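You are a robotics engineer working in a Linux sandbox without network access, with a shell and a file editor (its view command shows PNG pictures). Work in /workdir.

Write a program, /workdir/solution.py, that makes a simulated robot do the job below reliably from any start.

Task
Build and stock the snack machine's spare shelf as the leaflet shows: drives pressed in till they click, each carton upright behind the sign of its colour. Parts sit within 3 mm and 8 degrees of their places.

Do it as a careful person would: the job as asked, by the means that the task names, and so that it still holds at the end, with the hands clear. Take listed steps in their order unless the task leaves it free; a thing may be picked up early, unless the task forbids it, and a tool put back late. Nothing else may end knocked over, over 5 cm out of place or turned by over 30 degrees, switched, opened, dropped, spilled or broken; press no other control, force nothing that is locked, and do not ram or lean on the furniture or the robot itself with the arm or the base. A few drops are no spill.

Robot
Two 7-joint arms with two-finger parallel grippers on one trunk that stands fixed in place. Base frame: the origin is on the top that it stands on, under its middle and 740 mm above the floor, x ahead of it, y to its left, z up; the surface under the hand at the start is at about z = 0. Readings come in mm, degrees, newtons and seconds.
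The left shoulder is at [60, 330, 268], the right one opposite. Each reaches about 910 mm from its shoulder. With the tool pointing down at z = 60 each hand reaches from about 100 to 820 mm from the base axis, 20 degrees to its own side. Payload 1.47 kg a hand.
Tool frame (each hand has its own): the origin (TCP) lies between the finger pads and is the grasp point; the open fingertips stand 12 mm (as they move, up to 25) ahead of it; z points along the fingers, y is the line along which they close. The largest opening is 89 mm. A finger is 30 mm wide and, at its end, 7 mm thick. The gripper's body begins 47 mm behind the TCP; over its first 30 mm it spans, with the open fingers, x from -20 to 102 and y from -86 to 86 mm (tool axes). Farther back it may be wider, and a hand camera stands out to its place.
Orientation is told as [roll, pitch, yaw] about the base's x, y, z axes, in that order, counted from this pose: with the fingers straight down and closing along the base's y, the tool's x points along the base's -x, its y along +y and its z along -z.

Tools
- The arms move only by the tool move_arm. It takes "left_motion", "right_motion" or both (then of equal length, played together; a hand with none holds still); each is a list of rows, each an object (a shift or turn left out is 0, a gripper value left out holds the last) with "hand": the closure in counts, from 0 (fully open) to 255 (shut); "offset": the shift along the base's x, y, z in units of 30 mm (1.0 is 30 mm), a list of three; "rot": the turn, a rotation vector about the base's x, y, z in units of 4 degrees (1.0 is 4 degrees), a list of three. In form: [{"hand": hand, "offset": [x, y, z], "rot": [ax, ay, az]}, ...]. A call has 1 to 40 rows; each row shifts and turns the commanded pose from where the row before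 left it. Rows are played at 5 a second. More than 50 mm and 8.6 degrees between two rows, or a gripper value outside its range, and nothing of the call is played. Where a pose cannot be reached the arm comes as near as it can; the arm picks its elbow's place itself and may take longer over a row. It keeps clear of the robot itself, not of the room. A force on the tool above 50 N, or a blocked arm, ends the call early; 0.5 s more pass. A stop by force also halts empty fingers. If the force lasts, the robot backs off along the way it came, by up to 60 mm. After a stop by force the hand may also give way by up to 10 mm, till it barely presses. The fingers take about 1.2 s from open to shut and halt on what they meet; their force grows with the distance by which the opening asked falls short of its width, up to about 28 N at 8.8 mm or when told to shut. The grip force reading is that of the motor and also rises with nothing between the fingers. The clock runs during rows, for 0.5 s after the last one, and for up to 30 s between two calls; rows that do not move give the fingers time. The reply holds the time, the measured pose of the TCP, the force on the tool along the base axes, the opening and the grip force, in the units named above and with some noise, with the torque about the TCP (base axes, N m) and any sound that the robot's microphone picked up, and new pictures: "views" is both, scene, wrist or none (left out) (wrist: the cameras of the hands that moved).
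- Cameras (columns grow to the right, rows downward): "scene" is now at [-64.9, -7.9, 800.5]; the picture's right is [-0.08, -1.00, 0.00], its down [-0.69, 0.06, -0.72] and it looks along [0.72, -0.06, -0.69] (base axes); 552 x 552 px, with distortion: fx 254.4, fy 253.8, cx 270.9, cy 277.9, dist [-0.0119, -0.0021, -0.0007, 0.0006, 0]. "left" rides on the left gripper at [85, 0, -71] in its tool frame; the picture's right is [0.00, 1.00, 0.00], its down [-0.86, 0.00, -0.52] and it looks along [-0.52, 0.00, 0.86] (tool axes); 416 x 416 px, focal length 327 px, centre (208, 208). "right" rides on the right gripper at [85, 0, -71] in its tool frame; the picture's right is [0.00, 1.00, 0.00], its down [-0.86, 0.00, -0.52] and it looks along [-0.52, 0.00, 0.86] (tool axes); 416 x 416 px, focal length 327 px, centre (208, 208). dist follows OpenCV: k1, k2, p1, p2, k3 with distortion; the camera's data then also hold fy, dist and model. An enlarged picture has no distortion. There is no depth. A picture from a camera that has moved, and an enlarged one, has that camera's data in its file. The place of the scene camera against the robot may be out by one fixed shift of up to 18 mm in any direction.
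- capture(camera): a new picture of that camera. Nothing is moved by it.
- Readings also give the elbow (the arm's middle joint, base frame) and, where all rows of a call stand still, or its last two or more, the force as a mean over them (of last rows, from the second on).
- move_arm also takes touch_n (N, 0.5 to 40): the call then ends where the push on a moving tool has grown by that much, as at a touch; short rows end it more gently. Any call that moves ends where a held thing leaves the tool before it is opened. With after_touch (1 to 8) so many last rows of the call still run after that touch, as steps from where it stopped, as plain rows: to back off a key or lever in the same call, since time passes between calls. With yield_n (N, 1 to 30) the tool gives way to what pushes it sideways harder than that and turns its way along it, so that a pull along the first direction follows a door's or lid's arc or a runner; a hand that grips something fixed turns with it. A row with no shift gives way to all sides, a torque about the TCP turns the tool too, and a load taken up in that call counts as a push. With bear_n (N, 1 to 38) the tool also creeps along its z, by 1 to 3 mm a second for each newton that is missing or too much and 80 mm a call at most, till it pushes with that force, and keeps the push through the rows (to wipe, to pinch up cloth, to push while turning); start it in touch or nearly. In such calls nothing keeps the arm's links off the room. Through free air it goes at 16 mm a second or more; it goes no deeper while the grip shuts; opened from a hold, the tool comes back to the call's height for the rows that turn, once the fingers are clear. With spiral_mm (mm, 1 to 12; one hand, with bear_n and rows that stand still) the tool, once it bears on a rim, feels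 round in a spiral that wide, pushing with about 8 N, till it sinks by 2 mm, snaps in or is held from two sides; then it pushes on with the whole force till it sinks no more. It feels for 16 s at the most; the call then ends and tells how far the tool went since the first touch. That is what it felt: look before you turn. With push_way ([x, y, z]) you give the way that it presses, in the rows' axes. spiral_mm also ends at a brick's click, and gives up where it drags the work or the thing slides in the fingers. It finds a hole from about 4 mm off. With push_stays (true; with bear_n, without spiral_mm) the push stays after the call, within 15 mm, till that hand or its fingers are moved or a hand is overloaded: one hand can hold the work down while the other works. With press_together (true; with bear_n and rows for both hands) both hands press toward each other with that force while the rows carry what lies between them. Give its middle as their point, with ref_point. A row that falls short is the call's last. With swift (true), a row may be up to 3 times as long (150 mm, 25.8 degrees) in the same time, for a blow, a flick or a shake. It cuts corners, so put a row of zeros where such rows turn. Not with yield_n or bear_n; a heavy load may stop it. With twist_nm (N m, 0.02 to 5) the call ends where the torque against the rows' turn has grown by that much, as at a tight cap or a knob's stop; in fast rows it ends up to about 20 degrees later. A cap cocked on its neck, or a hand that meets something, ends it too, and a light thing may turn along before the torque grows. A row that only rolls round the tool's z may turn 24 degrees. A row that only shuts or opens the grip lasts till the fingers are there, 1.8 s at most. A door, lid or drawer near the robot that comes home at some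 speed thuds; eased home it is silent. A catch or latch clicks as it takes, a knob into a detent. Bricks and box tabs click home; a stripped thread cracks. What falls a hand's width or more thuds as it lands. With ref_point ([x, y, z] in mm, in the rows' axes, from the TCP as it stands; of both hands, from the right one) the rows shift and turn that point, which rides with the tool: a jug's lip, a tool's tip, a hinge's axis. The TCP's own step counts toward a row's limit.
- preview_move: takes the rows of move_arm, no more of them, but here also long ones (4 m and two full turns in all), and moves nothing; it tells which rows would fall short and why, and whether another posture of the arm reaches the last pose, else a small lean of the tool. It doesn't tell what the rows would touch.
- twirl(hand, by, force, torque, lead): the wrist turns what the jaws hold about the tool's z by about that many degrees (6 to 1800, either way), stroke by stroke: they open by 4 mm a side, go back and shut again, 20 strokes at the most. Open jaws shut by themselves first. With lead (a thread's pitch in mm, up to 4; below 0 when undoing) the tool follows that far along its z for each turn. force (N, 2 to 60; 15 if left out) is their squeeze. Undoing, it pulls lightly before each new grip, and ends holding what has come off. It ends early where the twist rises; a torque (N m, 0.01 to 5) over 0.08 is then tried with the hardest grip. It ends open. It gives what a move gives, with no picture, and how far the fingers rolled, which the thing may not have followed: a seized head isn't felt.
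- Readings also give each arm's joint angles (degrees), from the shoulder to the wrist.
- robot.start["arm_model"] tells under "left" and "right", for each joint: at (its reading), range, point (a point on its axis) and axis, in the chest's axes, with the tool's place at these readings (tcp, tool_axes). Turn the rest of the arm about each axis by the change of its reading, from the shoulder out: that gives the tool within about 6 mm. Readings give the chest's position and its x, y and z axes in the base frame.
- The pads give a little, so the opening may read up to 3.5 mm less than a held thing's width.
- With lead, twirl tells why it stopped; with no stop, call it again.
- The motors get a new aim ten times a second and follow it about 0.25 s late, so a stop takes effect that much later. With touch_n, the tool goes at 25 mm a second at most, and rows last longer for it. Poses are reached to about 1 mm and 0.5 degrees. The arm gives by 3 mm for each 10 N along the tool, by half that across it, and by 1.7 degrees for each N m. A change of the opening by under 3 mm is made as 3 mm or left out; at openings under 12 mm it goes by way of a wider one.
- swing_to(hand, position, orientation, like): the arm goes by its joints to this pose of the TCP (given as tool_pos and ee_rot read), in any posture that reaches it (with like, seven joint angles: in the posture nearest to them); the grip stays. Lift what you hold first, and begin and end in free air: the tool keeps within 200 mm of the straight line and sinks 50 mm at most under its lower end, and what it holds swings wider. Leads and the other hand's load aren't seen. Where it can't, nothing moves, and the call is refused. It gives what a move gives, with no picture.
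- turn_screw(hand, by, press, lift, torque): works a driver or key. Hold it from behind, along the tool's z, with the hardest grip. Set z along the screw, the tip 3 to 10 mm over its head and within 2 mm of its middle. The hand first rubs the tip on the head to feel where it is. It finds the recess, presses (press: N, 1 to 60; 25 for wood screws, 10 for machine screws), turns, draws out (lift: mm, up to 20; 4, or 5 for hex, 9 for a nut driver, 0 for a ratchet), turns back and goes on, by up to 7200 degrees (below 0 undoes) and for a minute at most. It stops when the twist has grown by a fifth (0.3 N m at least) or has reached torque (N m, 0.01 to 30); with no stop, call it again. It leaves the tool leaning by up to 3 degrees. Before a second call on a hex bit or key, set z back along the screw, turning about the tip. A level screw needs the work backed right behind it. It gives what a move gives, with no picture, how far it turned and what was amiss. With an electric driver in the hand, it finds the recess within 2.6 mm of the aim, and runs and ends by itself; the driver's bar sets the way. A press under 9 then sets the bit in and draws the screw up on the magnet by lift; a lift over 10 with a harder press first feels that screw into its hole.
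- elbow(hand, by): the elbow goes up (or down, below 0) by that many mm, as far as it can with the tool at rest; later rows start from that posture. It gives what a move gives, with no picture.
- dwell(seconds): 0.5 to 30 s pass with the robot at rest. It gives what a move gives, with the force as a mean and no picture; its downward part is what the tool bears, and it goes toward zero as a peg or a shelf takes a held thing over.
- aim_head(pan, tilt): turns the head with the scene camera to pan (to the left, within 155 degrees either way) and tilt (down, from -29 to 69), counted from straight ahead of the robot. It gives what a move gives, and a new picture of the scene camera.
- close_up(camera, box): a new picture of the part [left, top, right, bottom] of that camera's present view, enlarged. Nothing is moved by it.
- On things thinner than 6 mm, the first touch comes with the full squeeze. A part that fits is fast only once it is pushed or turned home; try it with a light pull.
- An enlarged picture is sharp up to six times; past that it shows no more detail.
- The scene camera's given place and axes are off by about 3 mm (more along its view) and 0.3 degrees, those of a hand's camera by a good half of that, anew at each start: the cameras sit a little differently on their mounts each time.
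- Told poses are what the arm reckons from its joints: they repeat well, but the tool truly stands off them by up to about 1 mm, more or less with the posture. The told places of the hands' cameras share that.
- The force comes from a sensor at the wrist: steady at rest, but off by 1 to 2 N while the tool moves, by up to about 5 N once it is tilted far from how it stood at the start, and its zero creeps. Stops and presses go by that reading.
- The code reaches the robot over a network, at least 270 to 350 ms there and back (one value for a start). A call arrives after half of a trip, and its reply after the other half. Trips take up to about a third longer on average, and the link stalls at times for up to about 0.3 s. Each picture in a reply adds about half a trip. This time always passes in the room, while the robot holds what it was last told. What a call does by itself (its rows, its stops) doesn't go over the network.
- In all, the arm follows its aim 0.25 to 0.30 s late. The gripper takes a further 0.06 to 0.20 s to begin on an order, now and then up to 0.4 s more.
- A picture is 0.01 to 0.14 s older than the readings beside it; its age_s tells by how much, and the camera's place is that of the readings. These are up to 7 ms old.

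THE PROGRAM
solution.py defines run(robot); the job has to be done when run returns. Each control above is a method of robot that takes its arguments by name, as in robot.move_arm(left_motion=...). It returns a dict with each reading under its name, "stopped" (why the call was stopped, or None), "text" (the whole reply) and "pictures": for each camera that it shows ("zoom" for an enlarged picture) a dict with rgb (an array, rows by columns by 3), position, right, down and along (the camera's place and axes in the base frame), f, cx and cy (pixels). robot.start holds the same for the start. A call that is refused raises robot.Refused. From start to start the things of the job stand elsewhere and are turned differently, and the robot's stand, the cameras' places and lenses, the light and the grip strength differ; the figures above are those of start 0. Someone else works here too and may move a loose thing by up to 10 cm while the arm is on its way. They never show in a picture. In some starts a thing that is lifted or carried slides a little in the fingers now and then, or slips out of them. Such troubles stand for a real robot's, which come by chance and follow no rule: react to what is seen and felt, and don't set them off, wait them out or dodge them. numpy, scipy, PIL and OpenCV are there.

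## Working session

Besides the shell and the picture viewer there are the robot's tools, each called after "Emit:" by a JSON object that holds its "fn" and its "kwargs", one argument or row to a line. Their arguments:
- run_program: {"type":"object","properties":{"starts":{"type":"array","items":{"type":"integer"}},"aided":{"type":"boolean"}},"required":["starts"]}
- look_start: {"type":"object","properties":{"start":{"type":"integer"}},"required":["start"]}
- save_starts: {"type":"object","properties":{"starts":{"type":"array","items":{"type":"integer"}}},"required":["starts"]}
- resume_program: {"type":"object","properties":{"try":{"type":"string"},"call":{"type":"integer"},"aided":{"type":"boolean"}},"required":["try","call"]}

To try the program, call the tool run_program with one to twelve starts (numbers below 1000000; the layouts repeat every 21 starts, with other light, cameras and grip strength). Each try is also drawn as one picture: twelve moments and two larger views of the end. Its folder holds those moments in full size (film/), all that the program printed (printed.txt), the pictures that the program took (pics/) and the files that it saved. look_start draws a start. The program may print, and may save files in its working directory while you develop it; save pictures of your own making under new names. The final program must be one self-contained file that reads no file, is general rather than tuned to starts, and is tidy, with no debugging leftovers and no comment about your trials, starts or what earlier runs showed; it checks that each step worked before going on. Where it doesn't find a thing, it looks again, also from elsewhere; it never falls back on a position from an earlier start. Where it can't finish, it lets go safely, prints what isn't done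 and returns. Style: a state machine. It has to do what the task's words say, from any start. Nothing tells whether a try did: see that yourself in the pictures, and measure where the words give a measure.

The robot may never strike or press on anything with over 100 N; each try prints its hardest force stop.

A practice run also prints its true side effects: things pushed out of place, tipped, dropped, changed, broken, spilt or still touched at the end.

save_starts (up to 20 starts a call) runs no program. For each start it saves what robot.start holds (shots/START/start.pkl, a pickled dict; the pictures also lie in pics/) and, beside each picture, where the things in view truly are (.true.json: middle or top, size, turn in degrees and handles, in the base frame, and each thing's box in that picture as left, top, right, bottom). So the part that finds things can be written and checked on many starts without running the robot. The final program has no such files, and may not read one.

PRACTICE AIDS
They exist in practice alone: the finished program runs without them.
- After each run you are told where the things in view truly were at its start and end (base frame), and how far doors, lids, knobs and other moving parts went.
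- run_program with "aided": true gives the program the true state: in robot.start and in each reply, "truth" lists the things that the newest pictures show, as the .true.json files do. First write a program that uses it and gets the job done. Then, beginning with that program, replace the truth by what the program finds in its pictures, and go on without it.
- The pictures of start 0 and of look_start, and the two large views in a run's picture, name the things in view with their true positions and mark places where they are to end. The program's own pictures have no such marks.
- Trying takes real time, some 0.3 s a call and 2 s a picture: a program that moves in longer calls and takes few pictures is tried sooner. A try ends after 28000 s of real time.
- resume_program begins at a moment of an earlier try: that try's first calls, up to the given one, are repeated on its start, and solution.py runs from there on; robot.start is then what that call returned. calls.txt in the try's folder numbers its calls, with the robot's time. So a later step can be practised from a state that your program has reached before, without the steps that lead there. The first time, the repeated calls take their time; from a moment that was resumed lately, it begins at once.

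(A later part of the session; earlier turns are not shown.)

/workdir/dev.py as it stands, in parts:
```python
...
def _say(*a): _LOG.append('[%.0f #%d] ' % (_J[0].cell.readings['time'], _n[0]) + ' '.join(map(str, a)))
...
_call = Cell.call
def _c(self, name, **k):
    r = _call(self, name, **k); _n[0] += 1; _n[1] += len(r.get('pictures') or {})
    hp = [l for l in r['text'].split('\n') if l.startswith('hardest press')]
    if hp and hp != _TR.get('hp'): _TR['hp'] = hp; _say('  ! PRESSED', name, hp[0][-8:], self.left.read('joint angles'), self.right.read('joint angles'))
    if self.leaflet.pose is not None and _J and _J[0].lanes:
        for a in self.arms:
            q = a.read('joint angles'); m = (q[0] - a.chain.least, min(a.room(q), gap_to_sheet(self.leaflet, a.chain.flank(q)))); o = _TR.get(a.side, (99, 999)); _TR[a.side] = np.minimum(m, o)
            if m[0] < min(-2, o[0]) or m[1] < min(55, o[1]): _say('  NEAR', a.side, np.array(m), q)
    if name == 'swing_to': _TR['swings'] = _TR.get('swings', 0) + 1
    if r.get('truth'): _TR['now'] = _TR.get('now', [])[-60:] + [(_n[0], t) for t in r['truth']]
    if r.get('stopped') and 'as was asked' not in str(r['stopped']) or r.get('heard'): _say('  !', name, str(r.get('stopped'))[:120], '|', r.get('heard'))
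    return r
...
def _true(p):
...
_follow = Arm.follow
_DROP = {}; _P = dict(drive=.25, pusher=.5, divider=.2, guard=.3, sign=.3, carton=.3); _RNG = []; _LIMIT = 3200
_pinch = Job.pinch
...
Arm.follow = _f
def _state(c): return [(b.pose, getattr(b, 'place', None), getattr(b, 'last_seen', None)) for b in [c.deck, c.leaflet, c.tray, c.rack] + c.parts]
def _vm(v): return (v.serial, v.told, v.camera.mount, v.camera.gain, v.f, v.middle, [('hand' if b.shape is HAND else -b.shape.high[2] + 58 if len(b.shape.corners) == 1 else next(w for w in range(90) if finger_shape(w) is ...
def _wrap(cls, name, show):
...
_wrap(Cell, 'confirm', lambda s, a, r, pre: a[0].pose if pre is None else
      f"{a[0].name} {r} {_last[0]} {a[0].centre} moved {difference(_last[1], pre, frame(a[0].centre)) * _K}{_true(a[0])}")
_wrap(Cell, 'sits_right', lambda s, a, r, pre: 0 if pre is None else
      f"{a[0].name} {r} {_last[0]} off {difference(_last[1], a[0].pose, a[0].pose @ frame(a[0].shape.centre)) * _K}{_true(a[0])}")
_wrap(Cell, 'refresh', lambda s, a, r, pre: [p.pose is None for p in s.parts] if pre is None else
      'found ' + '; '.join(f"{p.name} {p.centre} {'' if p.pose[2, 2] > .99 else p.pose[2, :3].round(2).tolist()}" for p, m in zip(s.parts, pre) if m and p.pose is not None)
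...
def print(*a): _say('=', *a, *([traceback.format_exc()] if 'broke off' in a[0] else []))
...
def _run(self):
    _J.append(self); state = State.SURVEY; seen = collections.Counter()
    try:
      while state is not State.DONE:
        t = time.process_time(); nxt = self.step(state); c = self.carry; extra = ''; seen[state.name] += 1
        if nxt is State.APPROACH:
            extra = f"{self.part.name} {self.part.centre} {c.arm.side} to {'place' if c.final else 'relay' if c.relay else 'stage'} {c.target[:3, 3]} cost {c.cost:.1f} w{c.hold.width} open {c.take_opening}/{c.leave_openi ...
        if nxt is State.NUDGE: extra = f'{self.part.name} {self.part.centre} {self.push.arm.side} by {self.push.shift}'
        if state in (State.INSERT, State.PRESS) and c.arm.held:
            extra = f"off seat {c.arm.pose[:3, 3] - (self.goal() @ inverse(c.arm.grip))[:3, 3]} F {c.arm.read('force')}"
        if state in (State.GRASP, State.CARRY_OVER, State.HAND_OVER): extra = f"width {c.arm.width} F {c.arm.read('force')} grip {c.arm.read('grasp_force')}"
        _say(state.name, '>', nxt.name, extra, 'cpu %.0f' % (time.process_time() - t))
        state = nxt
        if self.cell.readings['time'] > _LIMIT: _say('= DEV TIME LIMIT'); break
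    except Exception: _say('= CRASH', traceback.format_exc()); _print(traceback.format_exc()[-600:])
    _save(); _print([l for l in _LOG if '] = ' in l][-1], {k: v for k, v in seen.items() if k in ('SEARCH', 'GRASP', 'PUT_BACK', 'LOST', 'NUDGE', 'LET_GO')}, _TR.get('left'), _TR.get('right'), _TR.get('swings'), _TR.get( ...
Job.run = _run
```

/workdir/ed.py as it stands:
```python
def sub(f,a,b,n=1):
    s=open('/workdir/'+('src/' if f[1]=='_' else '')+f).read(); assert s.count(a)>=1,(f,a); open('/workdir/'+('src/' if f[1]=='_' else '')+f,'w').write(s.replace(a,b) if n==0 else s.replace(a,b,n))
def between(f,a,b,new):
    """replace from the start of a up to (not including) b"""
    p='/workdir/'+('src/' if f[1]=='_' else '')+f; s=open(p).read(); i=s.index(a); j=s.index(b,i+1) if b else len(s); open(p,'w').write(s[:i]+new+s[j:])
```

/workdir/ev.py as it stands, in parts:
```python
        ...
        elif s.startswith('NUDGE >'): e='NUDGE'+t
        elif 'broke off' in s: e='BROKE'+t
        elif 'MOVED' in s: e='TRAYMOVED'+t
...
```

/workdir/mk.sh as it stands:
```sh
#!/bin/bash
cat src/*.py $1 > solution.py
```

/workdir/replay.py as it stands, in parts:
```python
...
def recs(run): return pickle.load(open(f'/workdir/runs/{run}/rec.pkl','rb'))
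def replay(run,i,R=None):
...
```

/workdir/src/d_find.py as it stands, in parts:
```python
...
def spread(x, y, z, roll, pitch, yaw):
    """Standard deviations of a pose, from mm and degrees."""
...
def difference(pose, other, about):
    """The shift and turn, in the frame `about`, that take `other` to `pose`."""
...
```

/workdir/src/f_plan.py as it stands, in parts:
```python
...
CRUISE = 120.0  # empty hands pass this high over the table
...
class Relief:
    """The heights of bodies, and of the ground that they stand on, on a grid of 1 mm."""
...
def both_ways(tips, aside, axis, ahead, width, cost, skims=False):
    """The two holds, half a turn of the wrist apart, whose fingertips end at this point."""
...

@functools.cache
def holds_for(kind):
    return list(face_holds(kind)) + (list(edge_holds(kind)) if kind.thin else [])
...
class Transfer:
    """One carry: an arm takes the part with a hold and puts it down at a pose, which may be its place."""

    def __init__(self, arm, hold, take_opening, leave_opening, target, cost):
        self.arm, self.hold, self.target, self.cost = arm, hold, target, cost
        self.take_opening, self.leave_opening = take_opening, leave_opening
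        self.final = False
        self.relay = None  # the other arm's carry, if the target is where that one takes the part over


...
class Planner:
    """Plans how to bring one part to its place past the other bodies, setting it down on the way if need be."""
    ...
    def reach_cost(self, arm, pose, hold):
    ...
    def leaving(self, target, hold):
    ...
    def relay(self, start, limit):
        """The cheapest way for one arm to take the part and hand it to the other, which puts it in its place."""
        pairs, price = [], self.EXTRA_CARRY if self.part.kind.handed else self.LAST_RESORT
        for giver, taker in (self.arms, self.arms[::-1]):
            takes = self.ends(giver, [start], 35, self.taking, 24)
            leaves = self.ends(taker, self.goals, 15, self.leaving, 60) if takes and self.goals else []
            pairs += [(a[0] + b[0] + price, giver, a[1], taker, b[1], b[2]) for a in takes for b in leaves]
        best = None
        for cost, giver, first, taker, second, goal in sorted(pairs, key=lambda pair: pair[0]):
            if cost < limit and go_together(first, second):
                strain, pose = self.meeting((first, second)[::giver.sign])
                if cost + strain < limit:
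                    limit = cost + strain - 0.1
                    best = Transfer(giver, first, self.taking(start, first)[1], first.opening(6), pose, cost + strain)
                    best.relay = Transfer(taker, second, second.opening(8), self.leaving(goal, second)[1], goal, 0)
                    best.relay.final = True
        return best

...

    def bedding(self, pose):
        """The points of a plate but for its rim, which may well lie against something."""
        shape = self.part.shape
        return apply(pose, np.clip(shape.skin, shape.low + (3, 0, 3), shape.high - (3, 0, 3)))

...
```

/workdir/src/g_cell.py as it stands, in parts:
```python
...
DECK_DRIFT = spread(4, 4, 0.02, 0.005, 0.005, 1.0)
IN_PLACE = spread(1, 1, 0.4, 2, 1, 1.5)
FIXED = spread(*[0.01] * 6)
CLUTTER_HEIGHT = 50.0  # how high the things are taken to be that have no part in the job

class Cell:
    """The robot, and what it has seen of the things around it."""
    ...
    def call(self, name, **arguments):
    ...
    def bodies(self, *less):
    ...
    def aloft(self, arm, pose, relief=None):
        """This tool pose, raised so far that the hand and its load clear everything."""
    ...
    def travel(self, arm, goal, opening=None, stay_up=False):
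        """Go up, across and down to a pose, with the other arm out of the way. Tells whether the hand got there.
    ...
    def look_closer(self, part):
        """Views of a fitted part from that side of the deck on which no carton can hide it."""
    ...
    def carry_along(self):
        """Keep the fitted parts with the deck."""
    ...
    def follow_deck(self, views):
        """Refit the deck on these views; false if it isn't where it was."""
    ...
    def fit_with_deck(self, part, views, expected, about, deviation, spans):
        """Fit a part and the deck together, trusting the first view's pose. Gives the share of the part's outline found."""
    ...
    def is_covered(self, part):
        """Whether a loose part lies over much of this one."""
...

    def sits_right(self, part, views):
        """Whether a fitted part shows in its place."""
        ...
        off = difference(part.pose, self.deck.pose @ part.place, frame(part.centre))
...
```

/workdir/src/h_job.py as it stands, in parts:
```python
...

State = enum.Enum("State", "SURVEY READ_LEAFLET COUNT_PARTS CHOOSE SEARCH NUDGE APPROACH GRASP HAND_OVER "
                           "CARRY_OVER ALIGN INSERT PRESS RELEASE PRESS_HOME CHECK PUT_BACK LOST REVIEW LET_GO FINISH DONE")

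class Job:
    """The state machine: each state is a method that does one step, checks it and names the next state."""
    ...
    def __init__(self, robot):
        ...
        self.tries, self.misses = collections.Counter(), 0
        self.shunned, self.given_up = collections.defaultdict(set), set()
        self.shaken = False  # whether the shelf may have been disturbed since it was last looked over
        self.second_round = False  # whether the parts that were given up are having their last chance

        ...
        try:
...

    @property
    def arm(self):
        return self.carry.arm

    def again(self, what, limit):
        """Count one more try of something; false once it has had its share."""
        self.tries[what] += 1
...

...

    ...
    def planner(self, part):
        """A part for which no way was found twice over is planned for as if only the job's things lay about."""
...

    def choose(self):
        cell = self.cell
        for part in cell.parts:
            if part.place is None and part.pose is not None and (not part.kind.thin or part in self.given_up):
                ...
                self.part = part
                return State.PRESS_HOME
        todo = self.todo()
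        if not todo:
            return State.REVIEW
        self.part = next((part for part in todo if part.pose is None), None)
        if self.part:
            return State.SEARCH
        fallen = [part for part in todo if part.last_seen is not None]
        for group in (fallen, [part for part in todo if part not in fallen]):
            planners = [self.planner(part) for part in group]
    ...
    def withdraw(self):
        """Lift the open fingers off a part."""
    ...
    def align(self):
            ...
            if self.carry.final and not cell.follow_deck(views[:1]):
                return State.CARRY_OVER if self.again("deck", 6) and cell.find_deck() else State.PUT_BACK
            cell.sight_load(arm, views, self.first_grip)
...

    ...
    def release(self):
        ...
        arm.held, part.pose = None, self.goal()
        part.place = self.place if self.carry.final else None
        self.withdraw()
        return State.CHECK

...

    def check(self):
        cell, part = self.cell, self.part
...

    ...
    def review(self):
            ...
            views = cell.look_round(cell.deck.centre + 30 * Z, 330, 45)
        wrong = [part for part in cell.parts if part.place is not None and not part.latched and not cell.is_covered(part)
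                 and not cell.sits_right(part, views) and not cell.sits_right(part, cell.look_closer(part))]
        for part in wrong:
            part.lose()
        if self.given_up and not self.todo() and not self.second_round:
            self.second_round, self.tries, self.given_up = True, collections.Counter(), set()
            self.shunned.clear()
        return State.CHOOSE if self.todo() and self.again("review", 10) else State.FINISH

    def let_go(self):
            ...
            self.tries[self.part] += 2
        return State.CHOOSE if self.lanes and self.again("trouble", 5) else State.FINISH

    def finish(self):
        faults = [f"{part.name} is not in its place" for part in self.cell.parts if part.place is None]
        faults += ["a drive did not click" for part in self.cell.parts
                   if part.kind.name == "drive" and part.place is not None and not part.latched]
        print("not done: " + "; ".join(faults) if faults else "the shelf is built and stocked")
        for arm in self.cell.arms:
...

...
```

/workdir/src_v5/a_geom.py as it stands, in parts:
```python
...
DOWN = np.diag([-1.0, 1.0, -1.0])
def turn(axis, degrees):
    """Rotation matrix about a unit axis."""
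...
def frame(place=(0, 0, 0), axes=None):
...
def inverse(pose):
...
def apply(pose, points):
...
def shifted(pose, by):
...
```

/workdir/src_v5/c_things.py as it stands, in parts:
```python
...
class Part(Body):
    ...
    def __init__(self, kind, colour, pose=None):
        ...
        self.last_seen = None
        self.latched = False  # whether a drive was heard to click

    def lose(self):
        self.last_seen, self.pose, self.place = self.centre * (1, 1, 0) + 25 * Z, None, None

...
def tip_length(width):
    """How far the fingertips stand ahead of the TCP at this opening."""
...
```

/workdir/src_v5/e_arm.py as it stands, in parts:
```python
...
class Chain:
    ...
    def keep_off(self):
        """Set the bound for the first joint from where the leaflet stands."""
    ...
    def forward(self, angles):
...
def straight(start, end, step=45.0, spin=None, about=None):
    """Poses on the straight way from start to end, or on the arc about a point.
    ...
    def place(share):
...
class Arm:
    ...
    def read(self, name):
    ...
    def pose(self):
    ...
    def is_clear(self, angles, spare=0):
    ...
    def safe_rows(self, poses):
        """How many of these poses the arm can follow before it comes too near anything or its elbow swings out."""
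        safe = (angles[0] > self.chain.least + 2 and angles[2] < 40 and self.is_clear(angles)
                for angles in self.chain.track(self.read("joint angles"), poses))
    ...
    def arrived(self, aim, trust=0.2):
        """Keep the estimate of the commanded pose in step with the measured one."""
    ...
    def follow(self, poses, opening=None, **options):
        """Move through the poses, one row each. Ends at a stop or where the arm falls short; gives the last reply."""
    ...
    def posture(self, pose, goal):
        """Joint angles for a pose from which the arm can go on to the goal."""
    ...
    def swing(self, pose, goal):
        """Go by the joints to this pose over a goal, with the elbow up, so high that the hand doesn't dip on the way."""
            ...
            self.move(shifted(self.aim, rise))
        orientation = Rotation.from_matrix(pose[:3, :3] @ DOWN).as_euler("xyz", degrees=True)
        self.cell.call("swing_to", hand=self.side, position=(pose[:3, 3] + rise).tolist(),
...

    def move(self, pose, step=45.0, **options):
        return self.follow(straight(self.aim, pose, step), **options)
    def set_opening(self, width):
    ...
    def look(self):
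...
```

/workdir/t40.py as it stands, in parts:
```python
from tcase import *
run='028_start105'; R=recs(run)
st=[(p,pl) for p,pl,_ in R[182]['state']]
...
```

```bash
cd /workdir; rm -rf src_v6; cp -r src src_v6; python3 - <<'E'
from ed import *
# --- wrist flip
sub('e_arm.py','''        """How many of these poses the arm can follow before it comes too near anything or its elbow swings out."""
        safe = (angles[0] > self.chain.least + 2 and angles[2] < 40 and self.is_clear(angles)''',
'''        """How many of these poses the arm can follow before it nears anything, its elbow swings out or its wrist flips."""
        safe = (angles[0] > self.chain.least + 2 and angles[2] < 40 and angles[5] > 10 and self.is_clear(angles)''')
between('e_arm.py','''        orientation = Rotation.from_matrix(pose[:3, :3] @ DOWN)''','''    def move(self, pose''','''        self.swing_to(shifted(pose, rise), angles)

    def swing_to(self, pose, angles, halvings=2):
        """Go by the joints to this pose and posture; a way that the robot refuses is gone in two halves."""
        orientation = Rotation.from_matrix(pose[:3, :3] @ DOWN).as_euler("xyz", degrees=True)
        try:
            self.cell.call("swing_to", hand=self.side, position=pose[:3, 3].tolist(), orientation=orientation.tolist(),
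                           like=angles.tolist())
            self.arrived(pose)
        except self.cell.robot.Refused:
            if halvings:
                halfway = (self.read("joint angles") + angles) / 2
                self.swing_to(self.cell.aloft(self, self.chain.forward(halfway)[0]), halfway, halvings - 1)
                self.swing_to(pose, angles, halvings - 1)

    def square_up(self, goal):
        """Left to themselves the elbow and the wrist wander aside: bring them back while the hand is empty and aloft."""
        angles, now = self.posture(self.aim, goal), self.read("joint angles")
        if angles is not None and not self.held and apply(self.aim, self.bulk)[:, 2].min() > CRUISE - 8:
            off = np.abs(angles - now)
            if off[2] > 25 and off[6] < 90 or off[4] > 90:
                self.swing(self.aim, goal)

''')
# --- leaning plates
sub('c_things.py','''        self.latched = False  # whether a drive was heard to click
''','''        self.latched = False  # whether a drive was heard to click
        self.lean = 0.0  # how far the top of a fitted plate stands off to its back, if it leans in its slot
''')
sub('g_cell.py','''IN_PLACE = spread(1, 1, 0.4, 2, 1, 1.5)
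''','''IN_PLACE = spread(1, 1, 0.4, 2, 1, 1.5)
IN_PLAY = spread(0.8, 0.5, 0.4, 3, 1, 0.7)
''')
between('g_cell.py','''    def sits_right(self''',None,'''    def measure_lean(self, part, views):
        """How far the top of a fitted plate stands off to its back if it plainly leans in its slot, else 0."""
        deck, top, fits = self.deck.pose, part.shape.high[2], []
        for lean, favour in ((0, 0.03), (8, 0), (-8, 0)):
            foot = part.pose @ frame(3 * Z)
            share = self.fit_with_deck(part, views, foot @ frame(axes=turn(X, lean)) @ frame(-3 * Z), foot, IN_PLAY, (4, 3, 2.5))
            fits.append((share + favour, apply(inverse(self.deck.pose @ part.place) @ part.pose, top * Z)[1]))
            self.deck.pose = deck
            self.carry_along()
        share, off = max(fits)
        return off if share > 0.8 and 0.09 < abs(off) / top < 0.17 else 0.0

    def sits_right(self, part, views):
        """Whether a fitted part shows in its place. A plate that leans there counts, and its lean is noted."""
        if not views:
            return False
        share = self.fit_with_deck(part, views, part.pose, frame(part.centre), IN_PLACE, (5, 3, 2.5))
        off = difference(part.pose, self.deck.pose @ part.place, frame(part.centre))
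        self.carry_along()
        part.lean = self.measure_lean(part, views) if part.kind.thin else 0.0
        end_up = abs(off[2]) + abs(off[4]) * part.shape.high[0]
        return bool(part.lean or share > 0.55 and np.linalg.norm(off[:3]) < 3.5 and end_up < 5.5
                    and np.linalg.norm(off[3:]) < math.radians(8))
''')
sub('f_plan.py','''@functools.cache
def holds_for(kind):''','''def top_holds(kind):
    """Pinches from straight above, all along an upright plate."""
    half, thickness, top = kind.shape.high * (1, 2, 1)
    for offset, depth in itertools.product(np.linspace(15 - half, half - 15, 9), (14, 8)):
        yield from both_ways(offset * X + (top - depth) * Z, -X, Y, -Z, round(thickness), abs(offset) / 100 + 10 / depth)


@functools.cache
def holds_for(kind):''')
sub('f_plan.py','''    def bedding(self, pose):''','''    def righting(self, pose, lean):
        """The cheapest way to pinch a plate upright whose top stands off this pose by so much, or None."""
        options = []
        for hold in top_holds(self.part.kind):
            costs, openings = zip(self.leaving(pose, hold), self.leaving(pose @ frame(lean / 2 * Y), hold))
            for arm in self.arms if max(costs) < math.inf else ():
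                cost = hold.cost + max(costs) + self.reach_cost(arm, pose, hold) - arm.sign * pose[1, 3] / 500
                options += [Transfer(arm, hold, min(openings), min(openings), pose, cost, final=True)] * (cost < math.inf)
        return min(options, key=lambda option: option.cost, default=None)

    def bedding(self, pose):''')
sub('f_plan.py','''    def __init__(self, arm, hold, take_opening, leave_opening, target, cost):
        self.arm, self.hold, self.target, self.cost = arm, hold, target, cost
        self.take_opening, self.leave_opening = take_opening, leave_opening
        self.final = False
''','''    def __init__(self, arm, hold, take_opening, leave_opening, target, cost, final=False):
        self.arm, self.hold, self.target, self.cost, self.final = arm, hold, target, cost, final
        self.take_opening, self.leave_opening = take_opening, leave_opening
''')
sub('f_plan.py','''self.leaving(goal, second)[1], goal, 0)
                    best.relay.final = True
''','''self.leaving(goal, second)[1], goal, 0, final=True)
''')
sub('h_job.py','''NUDGE APPROACH GRASP HAND_OVER "
                           "CARRY_OVER ALIGN INSERT PRESS RELEASE PRESS_HOME CHECK PUT_BACK LOST REVIEW LET_GO FINISH DONE")''',
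'''NUDGE APPROACH GRASP HAND_OVER CARRY_OVER "
                           "ALIGN INSERT PRESS RELEASE PRESS_HOME STRAIGHTEN CHECK PUT_BACK LOST REVIEW LET_GO FINISH DONE")''')
sub('h_job.py','''        self.second_round = False''','''        self.reviewed = False  # whether the last step was a look over the whole shelf
        self.second_round = False''')
sub('h_job.py','''        self.shunned, self.given_up = collections.defaultdict(set), set()''','''        self.shunned, self.given_up, self.doubted = collections.defaultdict(set), set(), set()''')
sub('h_job.py','''    def choose(self):
        cell = self.cell
        for part in cell.parts:''','''    def choose(self):
        cell, reviewed, self.reviewed = self.cell, self.reviewed, False
        for part in cell.parts:''')
sub('h_job.py','''                return State.PRESS_HOME
        todo = self.todo()
        if not todo:
            return State.REVIEW
''','''                return State.PRESS_HOME
            if part.place is not None and part.lean and self.again((part, "straighten"), 3):
                self.part, self.place, self.carry = part, part.place, self.planner(part).righting(part.pose, part.lean)
                if self.carry:
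                    return State.STRAIGHTEN
        todo = self.todo()
        if not todo:
            return State.FINISH if reviewed else State.REVIEW
''')
sub('h_job.py','''    def check(self):''','''    def straighten(self):
        """Pinch a plate that leans in its slot, so that it stands up."""
        cell, arm, part, hold = self.cell, self.arm, self.part, self.carry.hold
        if not cell.travel(arm, part.pose @ hold.tool, self.carry.take_opening, stay_up=True):
            return State.CHOOSE
        if not cell.follow_deck([arm.look()]):
            return State.REVIEW
        astride = part.pose @ frame(part.lean / 2 * Y) @ hold.tool
        arm.move(shifted(astride, Z * (arm.aim[2, 3] - astride[2, 3])))
        near = shifted(astride, 25 * Z)
        if arm.follow(straight(arm.aim, near, 5) + straight(near, astride, 2.5), touch_n=3)["stopped"]:
            self.withdraw()
            return State.REVIEW
        arm.move(part.pose @ hold.tool)
        arm.set_opening(0)
        self.witness = None
        return State.RELEASE

    def check(self):''')
sub('h_job.py','''        part.place = self.place if self.carry.final else None
''','''        part.place = self.place if self.carry.final else None
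''')
sub('h_job.py','''self.again("deck", 6)''','''self.again((part, "deck"), 4)''')
sub('h_job.py','''        wrong = [part for part in cell.parts if part.place is not None and not part.latched and not cell.is_covered(part)
                 and not cell.sits_right(part, views) and not cell.sits_right(part, cell.look_closer(part))]
        for part in wrong:
            part.lose()
''','''        self.doubted = {part for part in cell.parts if part.place is not None and not part.latched and not cell.is_covered(part)
                        and not cell.sits_right(part, views) and not cell.sits_right(part, cell.look_closer(part))}
        for part in self.doubted:
            if self.again((part, "review"), 4):
                part.lose()
''')
sub('h_job.py','''        return State.CHOOSE if self.todo() and self.again("review", 10) else State.FINISH
''','''        self.reviewed = True
        return State.CHOOSE
''')
sub('h_job.py','''self.again("trouble", 5)''','''self.again("trouble", 8)''')
sub('h_job.py','''        faults = [f"{part.name} is not in its place" for part in self.cell.parts if part.place is None]
        faults += ["a drive did not click" for part in self.cell.parts
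                   if part.kind.name == "drive" and part.place is not None and not part.latched]
''','''        faults = []
        for part in self.cell.parts:
            if part.place is None or part in self.doubted:
                faults.append(f"{part.name} is not in its place")
            elif part.kind.name == "drive" and not part.latched:
                faults.append("a drive did not click")
            elif abs(part.lean) > part.shape.high[2] * math.sin(math.radians(8)):
                faults.append(f"{part.name} leans in its slot")
''')
sub('c_things.py','''        self.last_seen, self.pose, self.place = self.centre * (1, 1, 0) + 25 * Z, None, None''','''        self.last_seen, self.pose, self.place, self.lean = self.centre * (1, 1, 0) + 25 * Z, None, None, 0.0''')
sub('dev.py','''{_true(a[0])}")
_wrap(Cell, 'refresh\'''','''{_true(a[0])} lean {a[0].lean:.1f}")
_ml = Cell.measure_lean
def _mlw(self, *a):
    keep = list(_last); r = _ml(self, *a); _last[:] = keep; return r
Cell.measure_lean = _mlw
_wrap(Cell, 'refresh\'''')
sub('dev.py',"'NUDGE', 'LET_GO')","'NUDGE', 'LET_GO', 'STRAIGHTEN')")
sub('dev.py','''    r = _call(self, name, **k); _n[0] += 1;''','''    try: r = _call(self, name, **k)
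    except Exception as e: _say('  ! REFUSED', name, repr(e)[:150]); raise
    _n[0] += 1;''')
sub('ev.py',"""        elif 'broke off' in s""","""        elif s.startswith('STRAIGHTEN >'): e='STR>'+s.split()[2][:3]+t
        elif 'broke off' in s""")
E
./mk.sh dev.py; python3 -c "import solution"; cat lib.py | head -20; grep -n "def frame" -A8 src/a_geom.py
```

```text
import glob,os,sys,time,re
exec('\n'.join(open(f).read() for f in sorted(glob.glob(os.path.dirname(os.path.abspath(__file__))+'/src/*.py'))))
import pickle,json
from mont import mont
def draw(view,outlines,scale=2,gamma=1):
    im=cv2.resize(np.clip(255*(view.rgb/255)**gamma,0,255).astype(np.uint8)[:,:,::-1],None,fx=scale,fy=scale,interpolation=cv2.INTER_CUBIC)
    for o in outlines:
        ok=(o.strength>0.15)&(np.linalg.norm(o.found-o.pixels,axis=1)<1.5)
        for p,k in zip(o.pixels,ok):
            q=((p+0.5)*scale-0.5)*16
            cv2.circle(im,(int(q[0]),int(q[1])),16,(0,255,255) if k else (255,0,255),-1,cv2.LINE_AA,4)
    return im
26:def frame(place=(0, 0, 0), axes=None):
27-    pose = np.eye(4)
28-    pose[:3, 3] = place
29-    if axes is not None:
30-        pose[:3, :3] = axes
31-    return pose
32-
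33-
34-def flat(x, y, z, yaw):
```

```bash
cd /workdir; python3 - <<'E'
from ed import *
sub('dev.py','''def _state(c):''','''_LEAN = 0.45; _withdraw = Job.withdraw
def _wd(self):
    p, a = self.part, self.arm
    if p.place is not None and p.kind.thin and not self.tries[p, 'straighten'] and _RNG[0].random() < _LEAN and not self.tries[p, 'leaned']:
        self.tries[p, 'leaned'] = 1; at = a.aim; s = _RNG[0].choice([-1, 1]); gap = (a.width - self.carry.hold.width) / 2
        up = p.shape.high[2] - 7 - (self.carry.hold.tool[2, 3] - tip_length(a.width))
        at = shifted(at, Z * max(up, 0)); a.move(at, 8); a.move(at @ frame(s * (gap + 3.2) * Y), 1.5, touch_n=3); a.move(at, 2); _say('  LEANED', p.name, s)
    _withdraw(self)
Job.withdraw = _wd
def _state(c):''')
sub('ev.py',"""        elif 'broke off' in s""","""        elif s.startswith('LEANED'): e='leaned'
        elif 'broke off' in s""")
E
./mk.sh dev.py
cat > t42.py <<'E'
from replay import *
run='028_start105'; R=recs(run)
for i in (170,174,214,263):
    c,p,vs,r=replay(run,i,R)
    for a in c.arms: a.chain.keep_off()
    t=time.time(); ok=c.sits_right(p,vs); t1=time.time()-t
    t=time.time(); P=Planner(p,c.arms,Relief(c.bodies(p)),[],[],set()); tr=P.righting(p.pose,p.lean)
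    print(p.name,ok,p.lean,'%.1f %.1f'%(t1,time.time()-t),tr and (tr.arm.side,tr.hold.tool[:3,3],tr.take_opening,tr.cost),[q.name for q in c.parts if q.place is not None and q.kind.name=='carton'])
    for q in c.parts:
        if q.kind.thin and q.place is not None and i in (170,263):
            tr=Planner(q,c.arms,Relief(c.bodies(q)),[],[],set()).righting(q.pose,5.); print('    ',q.name,tr and (tr.arm.side,tr.hold.tool[:3,3],tr.take_opening,round(tr.cost,1)))
E
python3 t42.py
```

```text
Traceback (most recent call last):
  File "/workdir/t42.py", line 7, in <module>
    t=time.time(); P=Planner(p,c.arms,Relief(c.bodies(p)),[],[],set()); tr=P.righting(p.pose,p.lean)
                                                                           ~~~~~~~~~~^^^^^^^^^^^^^^^
  File "<string>", line 1742, in righting
TypeError: can't multiply sequence by non-int of type 'numpy.bool'
```

```bash
cd /workdir; python3 - <<'E'
from ed import *
sub('f_plan.py','''options += [Transfer(arm, hold, min(openings), min(openings), pose, cost, final=True)] * (cost < math.inf)
        return min(options, key=lambda option: option.cost, default=None)''','''options.append(Transfer(arm, hold, min(openings), min(openings), pose, cost, final=True))
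        return min((option for option in options if option.cost < math.inf), key=lambda option: option.cost, default=None)''')
E
./mk.sh dev.py; python3 t42.py
```

```text
guard True -4.792780115660153 0.9 0.3 ('right', array([-82.5,   0. ,  44.7]), 13, np.float64(1.6822319367141148)) ['red carton']
     divider ('left', array([ 0. ,  0. , 58.6]), 15, np.float64(0.6))
     divider ('right', array([ 0. ,  0. , 58.6]), 15, np.float64(0.5))
     divider ('right', array([ 0. ,  0. , 58.6]), 15, np.float64(0.7))
     divider ('right', array([ 0. ,  0. , 58.6]), 15, np.float64(0.3))
     guard ('right', array([-82.5,   0. ,  44.7]), 13, np.float64(1.9))
     red sign None
     green sign None
     blue sign None
blue sign True 3.1334579515746466 0.8 0.1 None ['red carton']
blue sign True 3.0801168204437874 0.8 0.1 None ['red carton', 'green carton', 'blue carton']
blue sign True 3.0875714637707192 0.8 0.1 None ['red carton', 'green carton', 'blue carton']
     divider ('left', array([ 0. ,  0. , 58.6]), 15, np.float64(0.6))
     divider ('right', array([ 0. ,  0. , 58.6]), 15, np.float64(0.5))
     divider ('right', array([ 0. ,  0. , 58.6]), 15, np.float64(0.7))
     divider ('right', array([ 0. ,  0. , 58.6]), 15, np.float64(0.3))
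     red sign None
     green sign None
     blue sign None
```

```bash
cd /workdir; cat > t42.py <<'E'
from replay import *
run='028_start105'; R=recs(run)
c,p,vs,r=replay(run,174,R)
for a in c.arms: a.chain.keep_off()
print([(q.name,None if q.pose is None else (inverse(c.deck.pose)@q.pose)[:3,3].round()) for q in c.parts])
for q in c.parts:
    if q.kind.name=='sign':
        P=Planner(q,c.arms,Relief(c.bodies(q)),[],[],set())
        for h in list(top_holds(q.kind))[16:20]:
            print(q.name,h.tool[:3,3],[P.leaving(q.pose@frame(d*Y),h) for d in (0,1,2,-2)])
E
python3 t42.py
```

```text
[('drive', array([ 0., 64.,  7.])), ('drive', array([-85.,  64.,   7.])), ('drive', array([85., 64.,  7.])), ('pusher', array([ 0., -2.,  7.])), ('pusher', array([85., -2.,  7.])), ('pusher', array([-85.,  -2.,   7.])), ('divider', array([-128.,   13.,    7.])), ('divider', array([43., 13.,  7.])), ('divider', array([-43.,  13.,   7.])), ('divider', array([128.,  13.,   7.])), ('guard', array([ -0., -63.,   7.])), ('red sign', array([ -0., -88.,   7.])), ('green sign', array([ 85., -88.,   7.])), ('blue sign', array([-85., -88.,   7.])), ('red carton', array([ -0., -40.,   7.])), ('green carton', array([ -80., -116.,   33.])), ('blue carton', array([-363., -149.,    8.]))]
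red sign [ 0.   0.  38.6] [(inf, None), (inf, None), (inf, None), (inf, None)]
red sign [ 0.   0.  38.6] [(inf, None), (inf, None), (inf, None), (inf, None)]
red sign [ 0.   0.  44.6] [(inf, None), (inf, None), (inf, None), (inf, None)]
red sign [ 0.   0.  44.6] [(inf, None), (inf, None), (inf, None), (inf, None)]
green sign [ 0.   0.  38.6] [(2.3875, 13), (2.3875, 13), (inf, None), (0.7, 15)]
green sign [ 0.   0.  38.6] [(2.3875, 13), (2.3875, 13), (inf, None), (0.7, 15)]
green sign [ 0.   0.  44.6] [(2.3875, 13), (2.3875, 13), (inf, None), (0.7, 15)]
green sign [ 0.   0.  44.6] [(2.3875, 13), (2.3875, 13), (inf, None), (0.7, 15)]
blue sign [ 0.   0.  38.6] [(inf, None), (inf, None), (inf, None), (inf, None)]
blue sign [ 0.   0.  38.6] [(inf, None), (inf, None), (inf, None), (inf, None)]
blue sign [ 0.   0.  44.6] [(inf, None), (inf, None), (inf, None), (inf, None)]
blue sign [ 0.   0.  44.6] [(inf, None), (inf, None), (inf, None), (inf, None)]
```

```bash
cd /workdir; python3 - <<'E'
from ed import *
sub('c_things.py','''    def lose(self):''','''    @property
    def astride(self):
        """The pose of a plate, shifted after its leaning top so far that open fingers pass on both sides of that."""
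        return self.pose @ frame((self.lean - np.clip(self.lean, -2.5, 2.5)) * Y)

    def lose(self):''')
sub('f_plan.py','''    def righting(self, pose, lean):
        """The cheapest way to pinch a plate upright whose top stands off this pose by so much, or None."""
        options = []''','''    def righting(self):
        """The cheapest way to pinch a plate upright that leans in its slot, or None."""
        pose, options = self.part.pose, []''')
sub('f_plan.py','self.leaving(pose @ frame(lean / 2 * Y), hold)','self.leaving(self.part.astride, hold)')
sub('h_job.py','.righting(part.pose, part.lean)','.righting()')
sub('h_job.py','astride = part.pose @ frame(part.lean / 2 * Y) @ hold.tool','astride = part.astride @ hold.tool')
sub('dev.py','_P = dict(drive=.25, pusher=.5, divider=.2, guard=.3, sign=.3, carton=.3)','_P = {}')
E
./mk.sh dev.py; python3 -c "import solution"
```

```text
(no output)
```

Emit:
{"fn": "run_program", "kwargs": {
  "starts": [117,118,119],
  "aided": true
}}

```text
start 117: the program ran to its end; ended at 1017 s after 474 calls; force stops 0; side effects: none; picture: runs/029_start117/film.png
truly, at the start (base frame, mm): snack shelf deck middle [532.0, 13.0, 10.0], turned 5.0 degrees; lane divider middle [420.0, -365.0, 32.0], turned 90.0 degrees; lane divider middle [420.0, -305.0, 32.0], turned 90.0 degrees; lane divider middle [420.0, -245.0, 32.0], turned 90.0 degrees; lane divider middle [420.0, -185.0, 32.0], turned 90.0 degrees; front guard middle [540.0, -275.0, 25.0], turned 90.0 degrees; blue lane sign middle [600.0, -190.0, 22.0], turned 90.0 degrees; red lane sign middle [600.0, -360.0, 22.0], turned 90.0 degrees; green lane sign middle [600.0, -275.0, 22.0], turned 90.0 degrees; orange snack pusher middle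 [524.0, 235.0, 39.0], turned 147.0 degrees; blue snack carton middle [395.0, 420.0, 56.0], turned 90.0 degrees; orange snack pusher middle [463.0, 373.0, 39.0], turned 57.0 degrees; red snack carton middle [395.0, 250.0, 56.0], turned 90.0 degrees; orange snack pusher middle [454.0, 518.0, 20.0], turned -158.0 degrees; green snack carton middle [395.0, 335.0, 56.0], turned 90.0 degrees; lane drive middle [590.0, 250.0, 28.0], turned 90.0 degrees
truly, at the end (base frame, mm): snack shelf deck middle [532.0, 13.0, 10.0], turned 5.0 degrees; lane divider middle [574.0, 30.0, 31.0], turned -175.0 degrees; lane divider middle [489.0, 23.0, 31.0], turned -175.0 degrees; lane divider middle [658.0, 37.0, 31.0], turned -175.0 degrees; lane divider middle [404.0, 15.0, 31.0], turned -175.0 degrees; front guard middle [538.0, -47.0, 24.0], turned -175.0 degrees; blue lane sign middle [456.0, -82.0, 21.0], turned -174.0 degrees; red lane sign middle [540.0, -74.0, 21.0], turned 5.0 degrees; green lane sign middle [624.0, -68.0, 21.0], turned 5.0 degrees; orange snack pusher middle [533.0, 10.0, 38.0], turned 5.0 degrees; blue snack carton middle [450.0, -34.0, 55.0], turned -175.0 degrees; orange snack pusher middle [617.0, 18.0, 38.0], turned 5.0 degrees; red snack carton middle [535.0, -27.0, 55.0], turned 5.0 degrees; orange snack pusher middle [448.0, 4.0, 38.0], turned 5.0 degrees; green snack carton middle [621.0, -20.0, 55.0], turned 6.0 degrees; lane drive middle [612.0, 84.0, 27.0], turned -175.0 degrees
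[1005 #473] = not done: guard leans in its slot {'GRASP': 17, 'STRAIGHTEN': 1} [64.3 76.3] [66.3 62. ] 17

start 118: the program ran to its end; ended at 1105 s after 539 calls; force stops 0; side effects: none; picture: runs/029_start118/film.png
truly, at the start (base frame, mm): snack shelf deck middle [439.0, -75.0, 10.0], turned 87.0 degrees; lane divider middle [420.0, -465.0, 32.0], turned 90.0 degrees; lane divider middle [420.0, -405.0, 32.0], turned 90.0 degrees; lane divider middle [420.0, -345.0, 32.0], turned 90.0 degrees; lane divider middle [420.0, -285.0, 32.0], turned 90.0 degrees; front guard middle [540.0, -375.0, 25.0], turned 90.0 degrees; blue lane sign middle [600.0, -290.0, 22.0], turned 90.0 degrees; red lane sign middle [600.0, -460.0, 22.0], turned 90.0 degrees; green lane sign middle [600.0, -375.0, 22.0], turned 90.0 degrees; orange snack pusher middle [619.0, 10.0, 31.0], turned 17.0 degrees; blue snack carton middle [395.0, 320.0, 56.0], turned 90.0 degrees; orange snack pusher middle [503.0, 308.0, 39.0], turned 125.0 degrees; red snack carton middle [395.0, 150.0, 56.0], turned 90.0 degrees; orange snack pusher middle [657.0, 250.0, 36.0], turned -119.0 degrees; green snack carton middle [395.0, 235.0, 56.0], turned 90.0 degrees; lane drive middle [607.0, 167.0, 23.0], turned -1.0 degrees
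truly, at the end (base frame, mm): snack shelf deck middle [439.0, -75.0, 10.0], turned 87.0 degrees; lane divider middle [423.0, -119.0, 31.0], turned 87.0 degrees; lane divider middle [429.0, -32.0, 31.0], turned -93.0 degrees; lane divider middle [433.0, 53.0, 31.0], turned -94.0 degrees; lane divider middle [419.0, -202.0, 31.0], turned 87.0 degrees; front guard middle [500.0, -79.0, 24.0], turned 87.0 degrees; blue lane sign middle [522.0, -165.0, 21.0], turned 86.0 degrees; red lane sign middle [527.0, -80.0, 21.0], turned 86.0 degrees; orange snack pusher middle [437.0, -161.0, 38.0], turned 86.0 degrees; blue snack carton middle [473.0, -162.0, 55.0], turned 87.0 degrees; orange snack pusher middle [447.0, 10.0, 38.0], turned 86.0 degrees; red snack carton middle [478.0, -78.0, 55.0], turned 86.0 degrees; orange snack pusher middle [441.0, -76.0, 38.0], turned 86.0 degrees; green snack carton middle [483.0, 7.0, 55.0], turned 86.0 degrees; lane drive middle [370.0, -157.0, 27.0], turned 87.0 degrees; lane drive middle [380.0, 13.0, 27.0], turned 87.0 degrees
[1092 #538] = not done: guard leans in its slot {'GRASP': 19, 'STRAIGHTEN': 3, 'LOST': 1, 'SEARCH': 1} [65.2 73.4] [-0.2 57.2] 20

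start 119: the program ran to its end; ended at 1183 s after 553 calls; force stops 0; side effects: none; picture: runs/029_start119/film.png
truly, at the start (base frame, mm): snack shelf deck middle [589.0, -77.0, 10.0], turned 99.0 degrees; lane divider middle [420.0, -465.0, 32.0], turned 90.0 degrees; lane divider middle [420.0, -405.0, 32.0], turned 90.0 degrees; lane divider middle [420.0, -345.0, 32.0], turned 90.0 degrees; lane divider middle [420.0, -285.0, 32.0], turned 90.0 degrees; front guard middle [540.0, -375.0, 25.0], turned 90.0 degrees; blue lane sign middle [600.0, -290.0, 22.0], turned 90.0 degrees; red lane sign middle [600.0, -460.0, 22.0], turned 90.0 degrees; green lane sign middle [600.0, -375.0, 22.0], turned 90.0 degrees; orange snack pusher middle [512.0, 175.0, 39.0], turned -45.0 degrees; blue snack carton middle [395.0, 320.0, 56.0], turned 90.0 degrees; orange snack pusher middle [529.0, 245.0, 39.0], turned 5.0 degrees; red snack carton middle [395.0, 150.0, 56.0], turned 90.0 degrees; orange snack pusher middle [509.0, 389.0, 35.0], turned 0.0 degrees; green snack carton middle [395.0, 235.0, 56.0], turned 90.0 degrees; lane drive middle [594.0, 169.0, 23.0], turned 179.0 degrees
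truly, at the end (base frame, mm): snack shelf deck middle [589.0, -77.0, 10.0], turned 99.0 degrees; lane divider middle [595.0, -205.0, 31.0], turned 98.0 degrees; lane divider middle [582.0, -122.0, 31.0], turned -81.0 degrees; lane divider middle [570.0, -37.0, 31.0], turned 98.0 degrees; lane divider middle [557.0, 47.0, 31.0], turned -81.0 degrees; front guard middle [649.0, -68.0, 24.0], turned -81.0 degrees; orange snack pusher middle [579.0, 7.0, 38.0], turned 98.0 degrees; blue snack carton middle [640.0, -156.0, 55.0], turned 99.0 degrees; orange snack pusher middle [591.0, -77.0, 38.0], turned 99.0 degrees; red snack carton middle [628.0, -70.0, 55.0], turned -81.0 degrees; orange snack pusher middle [604.0, -161.0, 38.0], turned 98.0 degrees; green snack carton middle [615.0, 13.0, 55.0], turned 99.0 degrees; lane drive middle [538.0, -171.0, 27.0], turned 98.0 degrees; lane drive middle [526.0, -87.0, 27.0], turned 99.0 degrees; lane drive middle [513.0, -3.0, 27.0], turned 99.0 degrees; divider board middle [490.0, -375.0, 9.0], turned 90.0 degrees
[1171 #552] = not done: guard leans in its slot {'GRASP': 19, 'LOST': 1, 'SEARCH': 1, 'STRAIGHTEN': 2} [ 69.3 108.4] [22.2 65.8] 19
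```

```bash
cd /workdir; python3 ev.py 029 900; grep -h -E "LEANED|STRAIGHTEN|lean -?[1-9]|tilt ([4-9]|1[0-9]) |REFUSED" runs/029_start11[789]/log.txt | grep -v "CHOOSE > APP\|confirm\|sight_load" | cut -c1-210
```

```text
start117 .....| pusher/relay ok ....| guard miss ok | redsign leaned ok STR>REL758 ok .....
start118 ..| drive/stage ....| divider leaned ok STR>REL453 ok .| divider leaned ok .| guard leaned ok STR>REL719 ok ..| eensign SLIP854 S | eensign leaned ok STR>REL954 ok ...
start119 ..| drive/stage | drive ok presshome .....| divider leaned ok | divider SLIP612 S | divider/relay ok | guard leaned ok .| redsign leaned ok STR>REL917 ok ...| ecarton ok STR>REL1152 ok
[731 #339]   LEANED red sign 1
[734 #343]    sits_right r95 red sign True 0.99 off [ 0.4  1.7 -0.6 -6.3 -0.1  0. ] | err [-0.3 -1.3 -0.3] tilt 8 yaw 5.0 lean 3.3
[734 #343] CHOOSE > STRAIGHTEN  cpu 1
[758 #352] STRAIGHTEN > RELEASE  cpu 0
[1005 #473]    sits_right r142 guard True 0.64 off [-0.3 -3.1  0.1  5.2  0.  -0. ] | err [ 1.2  3.3 -0.3] tilt 9 yaw -175.0 lean -4.8
[427 #217]   LEANED divider 1
[430 #221]    sits_right r62 divider True 0.87 off [ 0.7 -0.4  0.3  2.5 -0.3 -0.6] | err [ 0.4  2.4 -0.3] tilt 6 yaw 87.0 lean -6.0
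[430 #221] CHOOSE > STRAIGHTEN  cpu 1
[453 #228] STRAIGHTEN > RELEASE  cpu 0
[578 #286]   LEANED divider -1
[581 #290]    sits_right r79 divider True 0.95 off [ 0.1 -0.2  0.9  0.4  0.2 -0.3] | err [ 0.9  2.  -0.3] tilt 4 yaw 87.0 lean 0.0
[688 #340]   LEANED guard -1
[691 #344]    sits_right r93 guard True 0.52 off [-0.5 -0.5 -0.1  0.2  0.3 -0.2] | err [-0.  -2.7 -0.3] tilt 9 yaw 87.0 lean 4.8
[691 #344] CHOOSE > STRAIGHTEN  cpu 0
[719 #352] STRAIGHTEN > RELEASE  cpu 0
[927 #458]   LEANED green sign -1
[930 #462]    sits_right r119 green sign True 0.97 off [ 0.2  2.9 -0.6 -1.2  0.2 -0.2] | err [-0.4 -2.8 -0.3] tilt 8 yaw 87.0 lean 3.2
[930 #462] CHOOSE > STRAIGHTEN  cpu 0
[954 #469] STRAIGHTEN > RELEASE  cpu 0
[1092 #538]    sits_right r151 divider True 0.97 off [ 0.7 -0.3 -0.  -0.1 -0.3  0.1] | err [ 1.   2.9 -0.3] tilt 4 yaw 87.0 lean 0.0
[1092 #538]    sits_right r152 guard True 0.37 off [-0.7  1.4  0.  -0.6 -0.1 -1.4] | err [ 1.  -2.9 -0.3] tilt 9 yaw 87.0 lean 5.2
[578 #276]   LEANED divider -1
[581 #280]    sits_right r76 divider True 0.94 off [ 0.2 -0.6 -0.7 -4.6 -0.1 -0.1] | err [ 0.2 -2.  -0.3] tilt 6 yaw -81.0 lean 0.0
[778 #366]   LEANED guard -1
[887 #421]   LEANED red sign -1
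[890 #425]    sits_right r108 red sign True 0.87 off [ 0.5  2.4 -0.3 -1.8 -0.9 -0.3] | err [ 0.3 -1.1 -0.3] tilt 8 yaw 99.0 lean 3.4
[890 #425] CHOOSE > STRAIGHTEN  cpu 0
[917 #434] STRAIGHTEN > RELEASE  cpu 0
[1122 #535]    sits_right r144 divider True 0.73 off [ 0.3  0.1  0.  -0.7  0.1 -0.1] | err [ 0.  -2.6 -0.3] tilt 7 yaw -81.0 lean 5.1
[1122 #535]    sits_right r148 guard True 0.49 off [-0.3 -2.   0.   0.2 -0.3 -1.3] | err [-0.6  2.5 -0.3] tilt 9 yaw -81.0 lean -4.8
[1122 #535] CHOOSE > STRAIGHTEN  cpu 0
[1152 #543] STRAIGHTEN > RELEASE  cpu 0
[1171 #552]    sits_right r166 guard True 0.4 off [ 0.2 -1.7  0.   0.1  0.2 -1.6] | err [-0.7  3.  -0.3] tilt 9 yaw -81.0 lean -4.9
```

```bash
cd /workdir; python3 - <<'E'
from replay import *
for run in ('029_start117','029_start118','029_start119'):
    R=recs(run); last=None; out=[]
    for i,r in enumerate(R):
        g=[t for t in r['truth'] if 'guard' in t['name']]
        if g and g[-1].get('tilt')!=last: last=g[-1].get('tilt'); out.append((i,r['call'],r['name'],r['part'],last))
    print(run,out)
E
grep -h -E "^\[(7[0-6][0-9]) " runs/029_start117/log.txt | cut -c1-200 | tail -22
```

```text
029_start117 [(0, 35, 'refresh', None, 0), (85, 308, 'follow_deck', None, 1), (87, 315, 'follow_deck', None, 0), (94, 343, 'follow_deck', None, 9)]
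029_start118 [(0, 35, 'refresh', None, 0), (90, 334, 'follow_deck', None, 1), (92, 344, 'follow_deck', None, 9), (95, 356, 'follow_deck', None, 0), (118, 462, 'follow_deck', None, 9)]
029_start119 [(0, 34, 'refresh', None, 0), (91, 360, 'follow_deck', None, 1), (93, 370, 'follow_deck', None, 0), (107, 425, 'follow_deck', None, 9)]
[711 #328]    follow_deck r90 True 0.37 [532.   13.5] 4.92
[711 #328]    sight_load r91 1.01 n3 grip [-0.6  0.   0.2  0.4  0.2  0.2] deck [532.   13.5] 4.90 | err [-0.8 -0.3 -1. ] tilt 0 yaw 5.0
[718 #333]    follow_deck r92 True 0.38 [532.   13.5] 4.93
[718 #333]    sight_load r93 1.01 n3 grip [-0.4 -0.   0.7  0.4 -0.4 -0. ] deck [532.1  13.4] 4.88 | err [ 0.1  0.2 -0.7] tilt 1 yaw 5.0
[718 #333] ALIGN > INSERT  cpu 3
[724 #335]   touch right at [539.9 -74.8  44.3] short [ 0.7 -0.3 13.3] F [-0.9  0.7  0.9] T [-0.17, -0.09, 0.01]
[724 #335] INSERT > RELEASE off seat [ 0.7 -0.3 -0.7] F [-0.9  0.7  0.9] cpu 0
[731 #339]   LEANED red sign 1
[733 #340] RELEASE > CHECK  cpu 0
[734 #343]    follow_deck r94 True 0.74 [532.4  13.9] 4.76
[734 #343]    sits_right r95 red sign True 0.99 off [ 0.4  1.7 -0.6 -6.3 -0.1  0. ] | err [-0.3 -1.3 -0.3] tilt 8 yaw 5.0 lean 3.3
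[734 #343] = red sign is in its place
[734 #343] CHECK > CHOOSE  cpu 3
[734 #343] CHOOSE > STRAIGHTEN  cpu 1
[748 #348]    follow_deck r96 True 0.79 [532.3  13.4] 4.80
[758 #352] STRAIGHTEN > RELEASE  cpu 0
[762 #354] RELEASE > CHECK  cpu 0
[763 #356]    follow_deck r97 True 0.8 [532.2  13.4] 4.82
[763 #356]    sits_right r98 red sign True 0.92 off [ 0.1 -0.1 -0.  -0.5 -0.1  0.9] | err [-0.4 -0.6 -0.3] tilt 0 yaw 5.0 lean 0.0
[763 #356] = red sign is in its place
[763 #356] CHECK > CHOOSE  cpu 2
[763 #356] CHOOSE > APPROACH green sign [ 599.8 -274.7   22. ] right to place [624.4 -67.4   6.7] cost 3.9 w3 open 31/13 tilt 0/0 tcp [ 0.   0.  37.6] cpu 1
```

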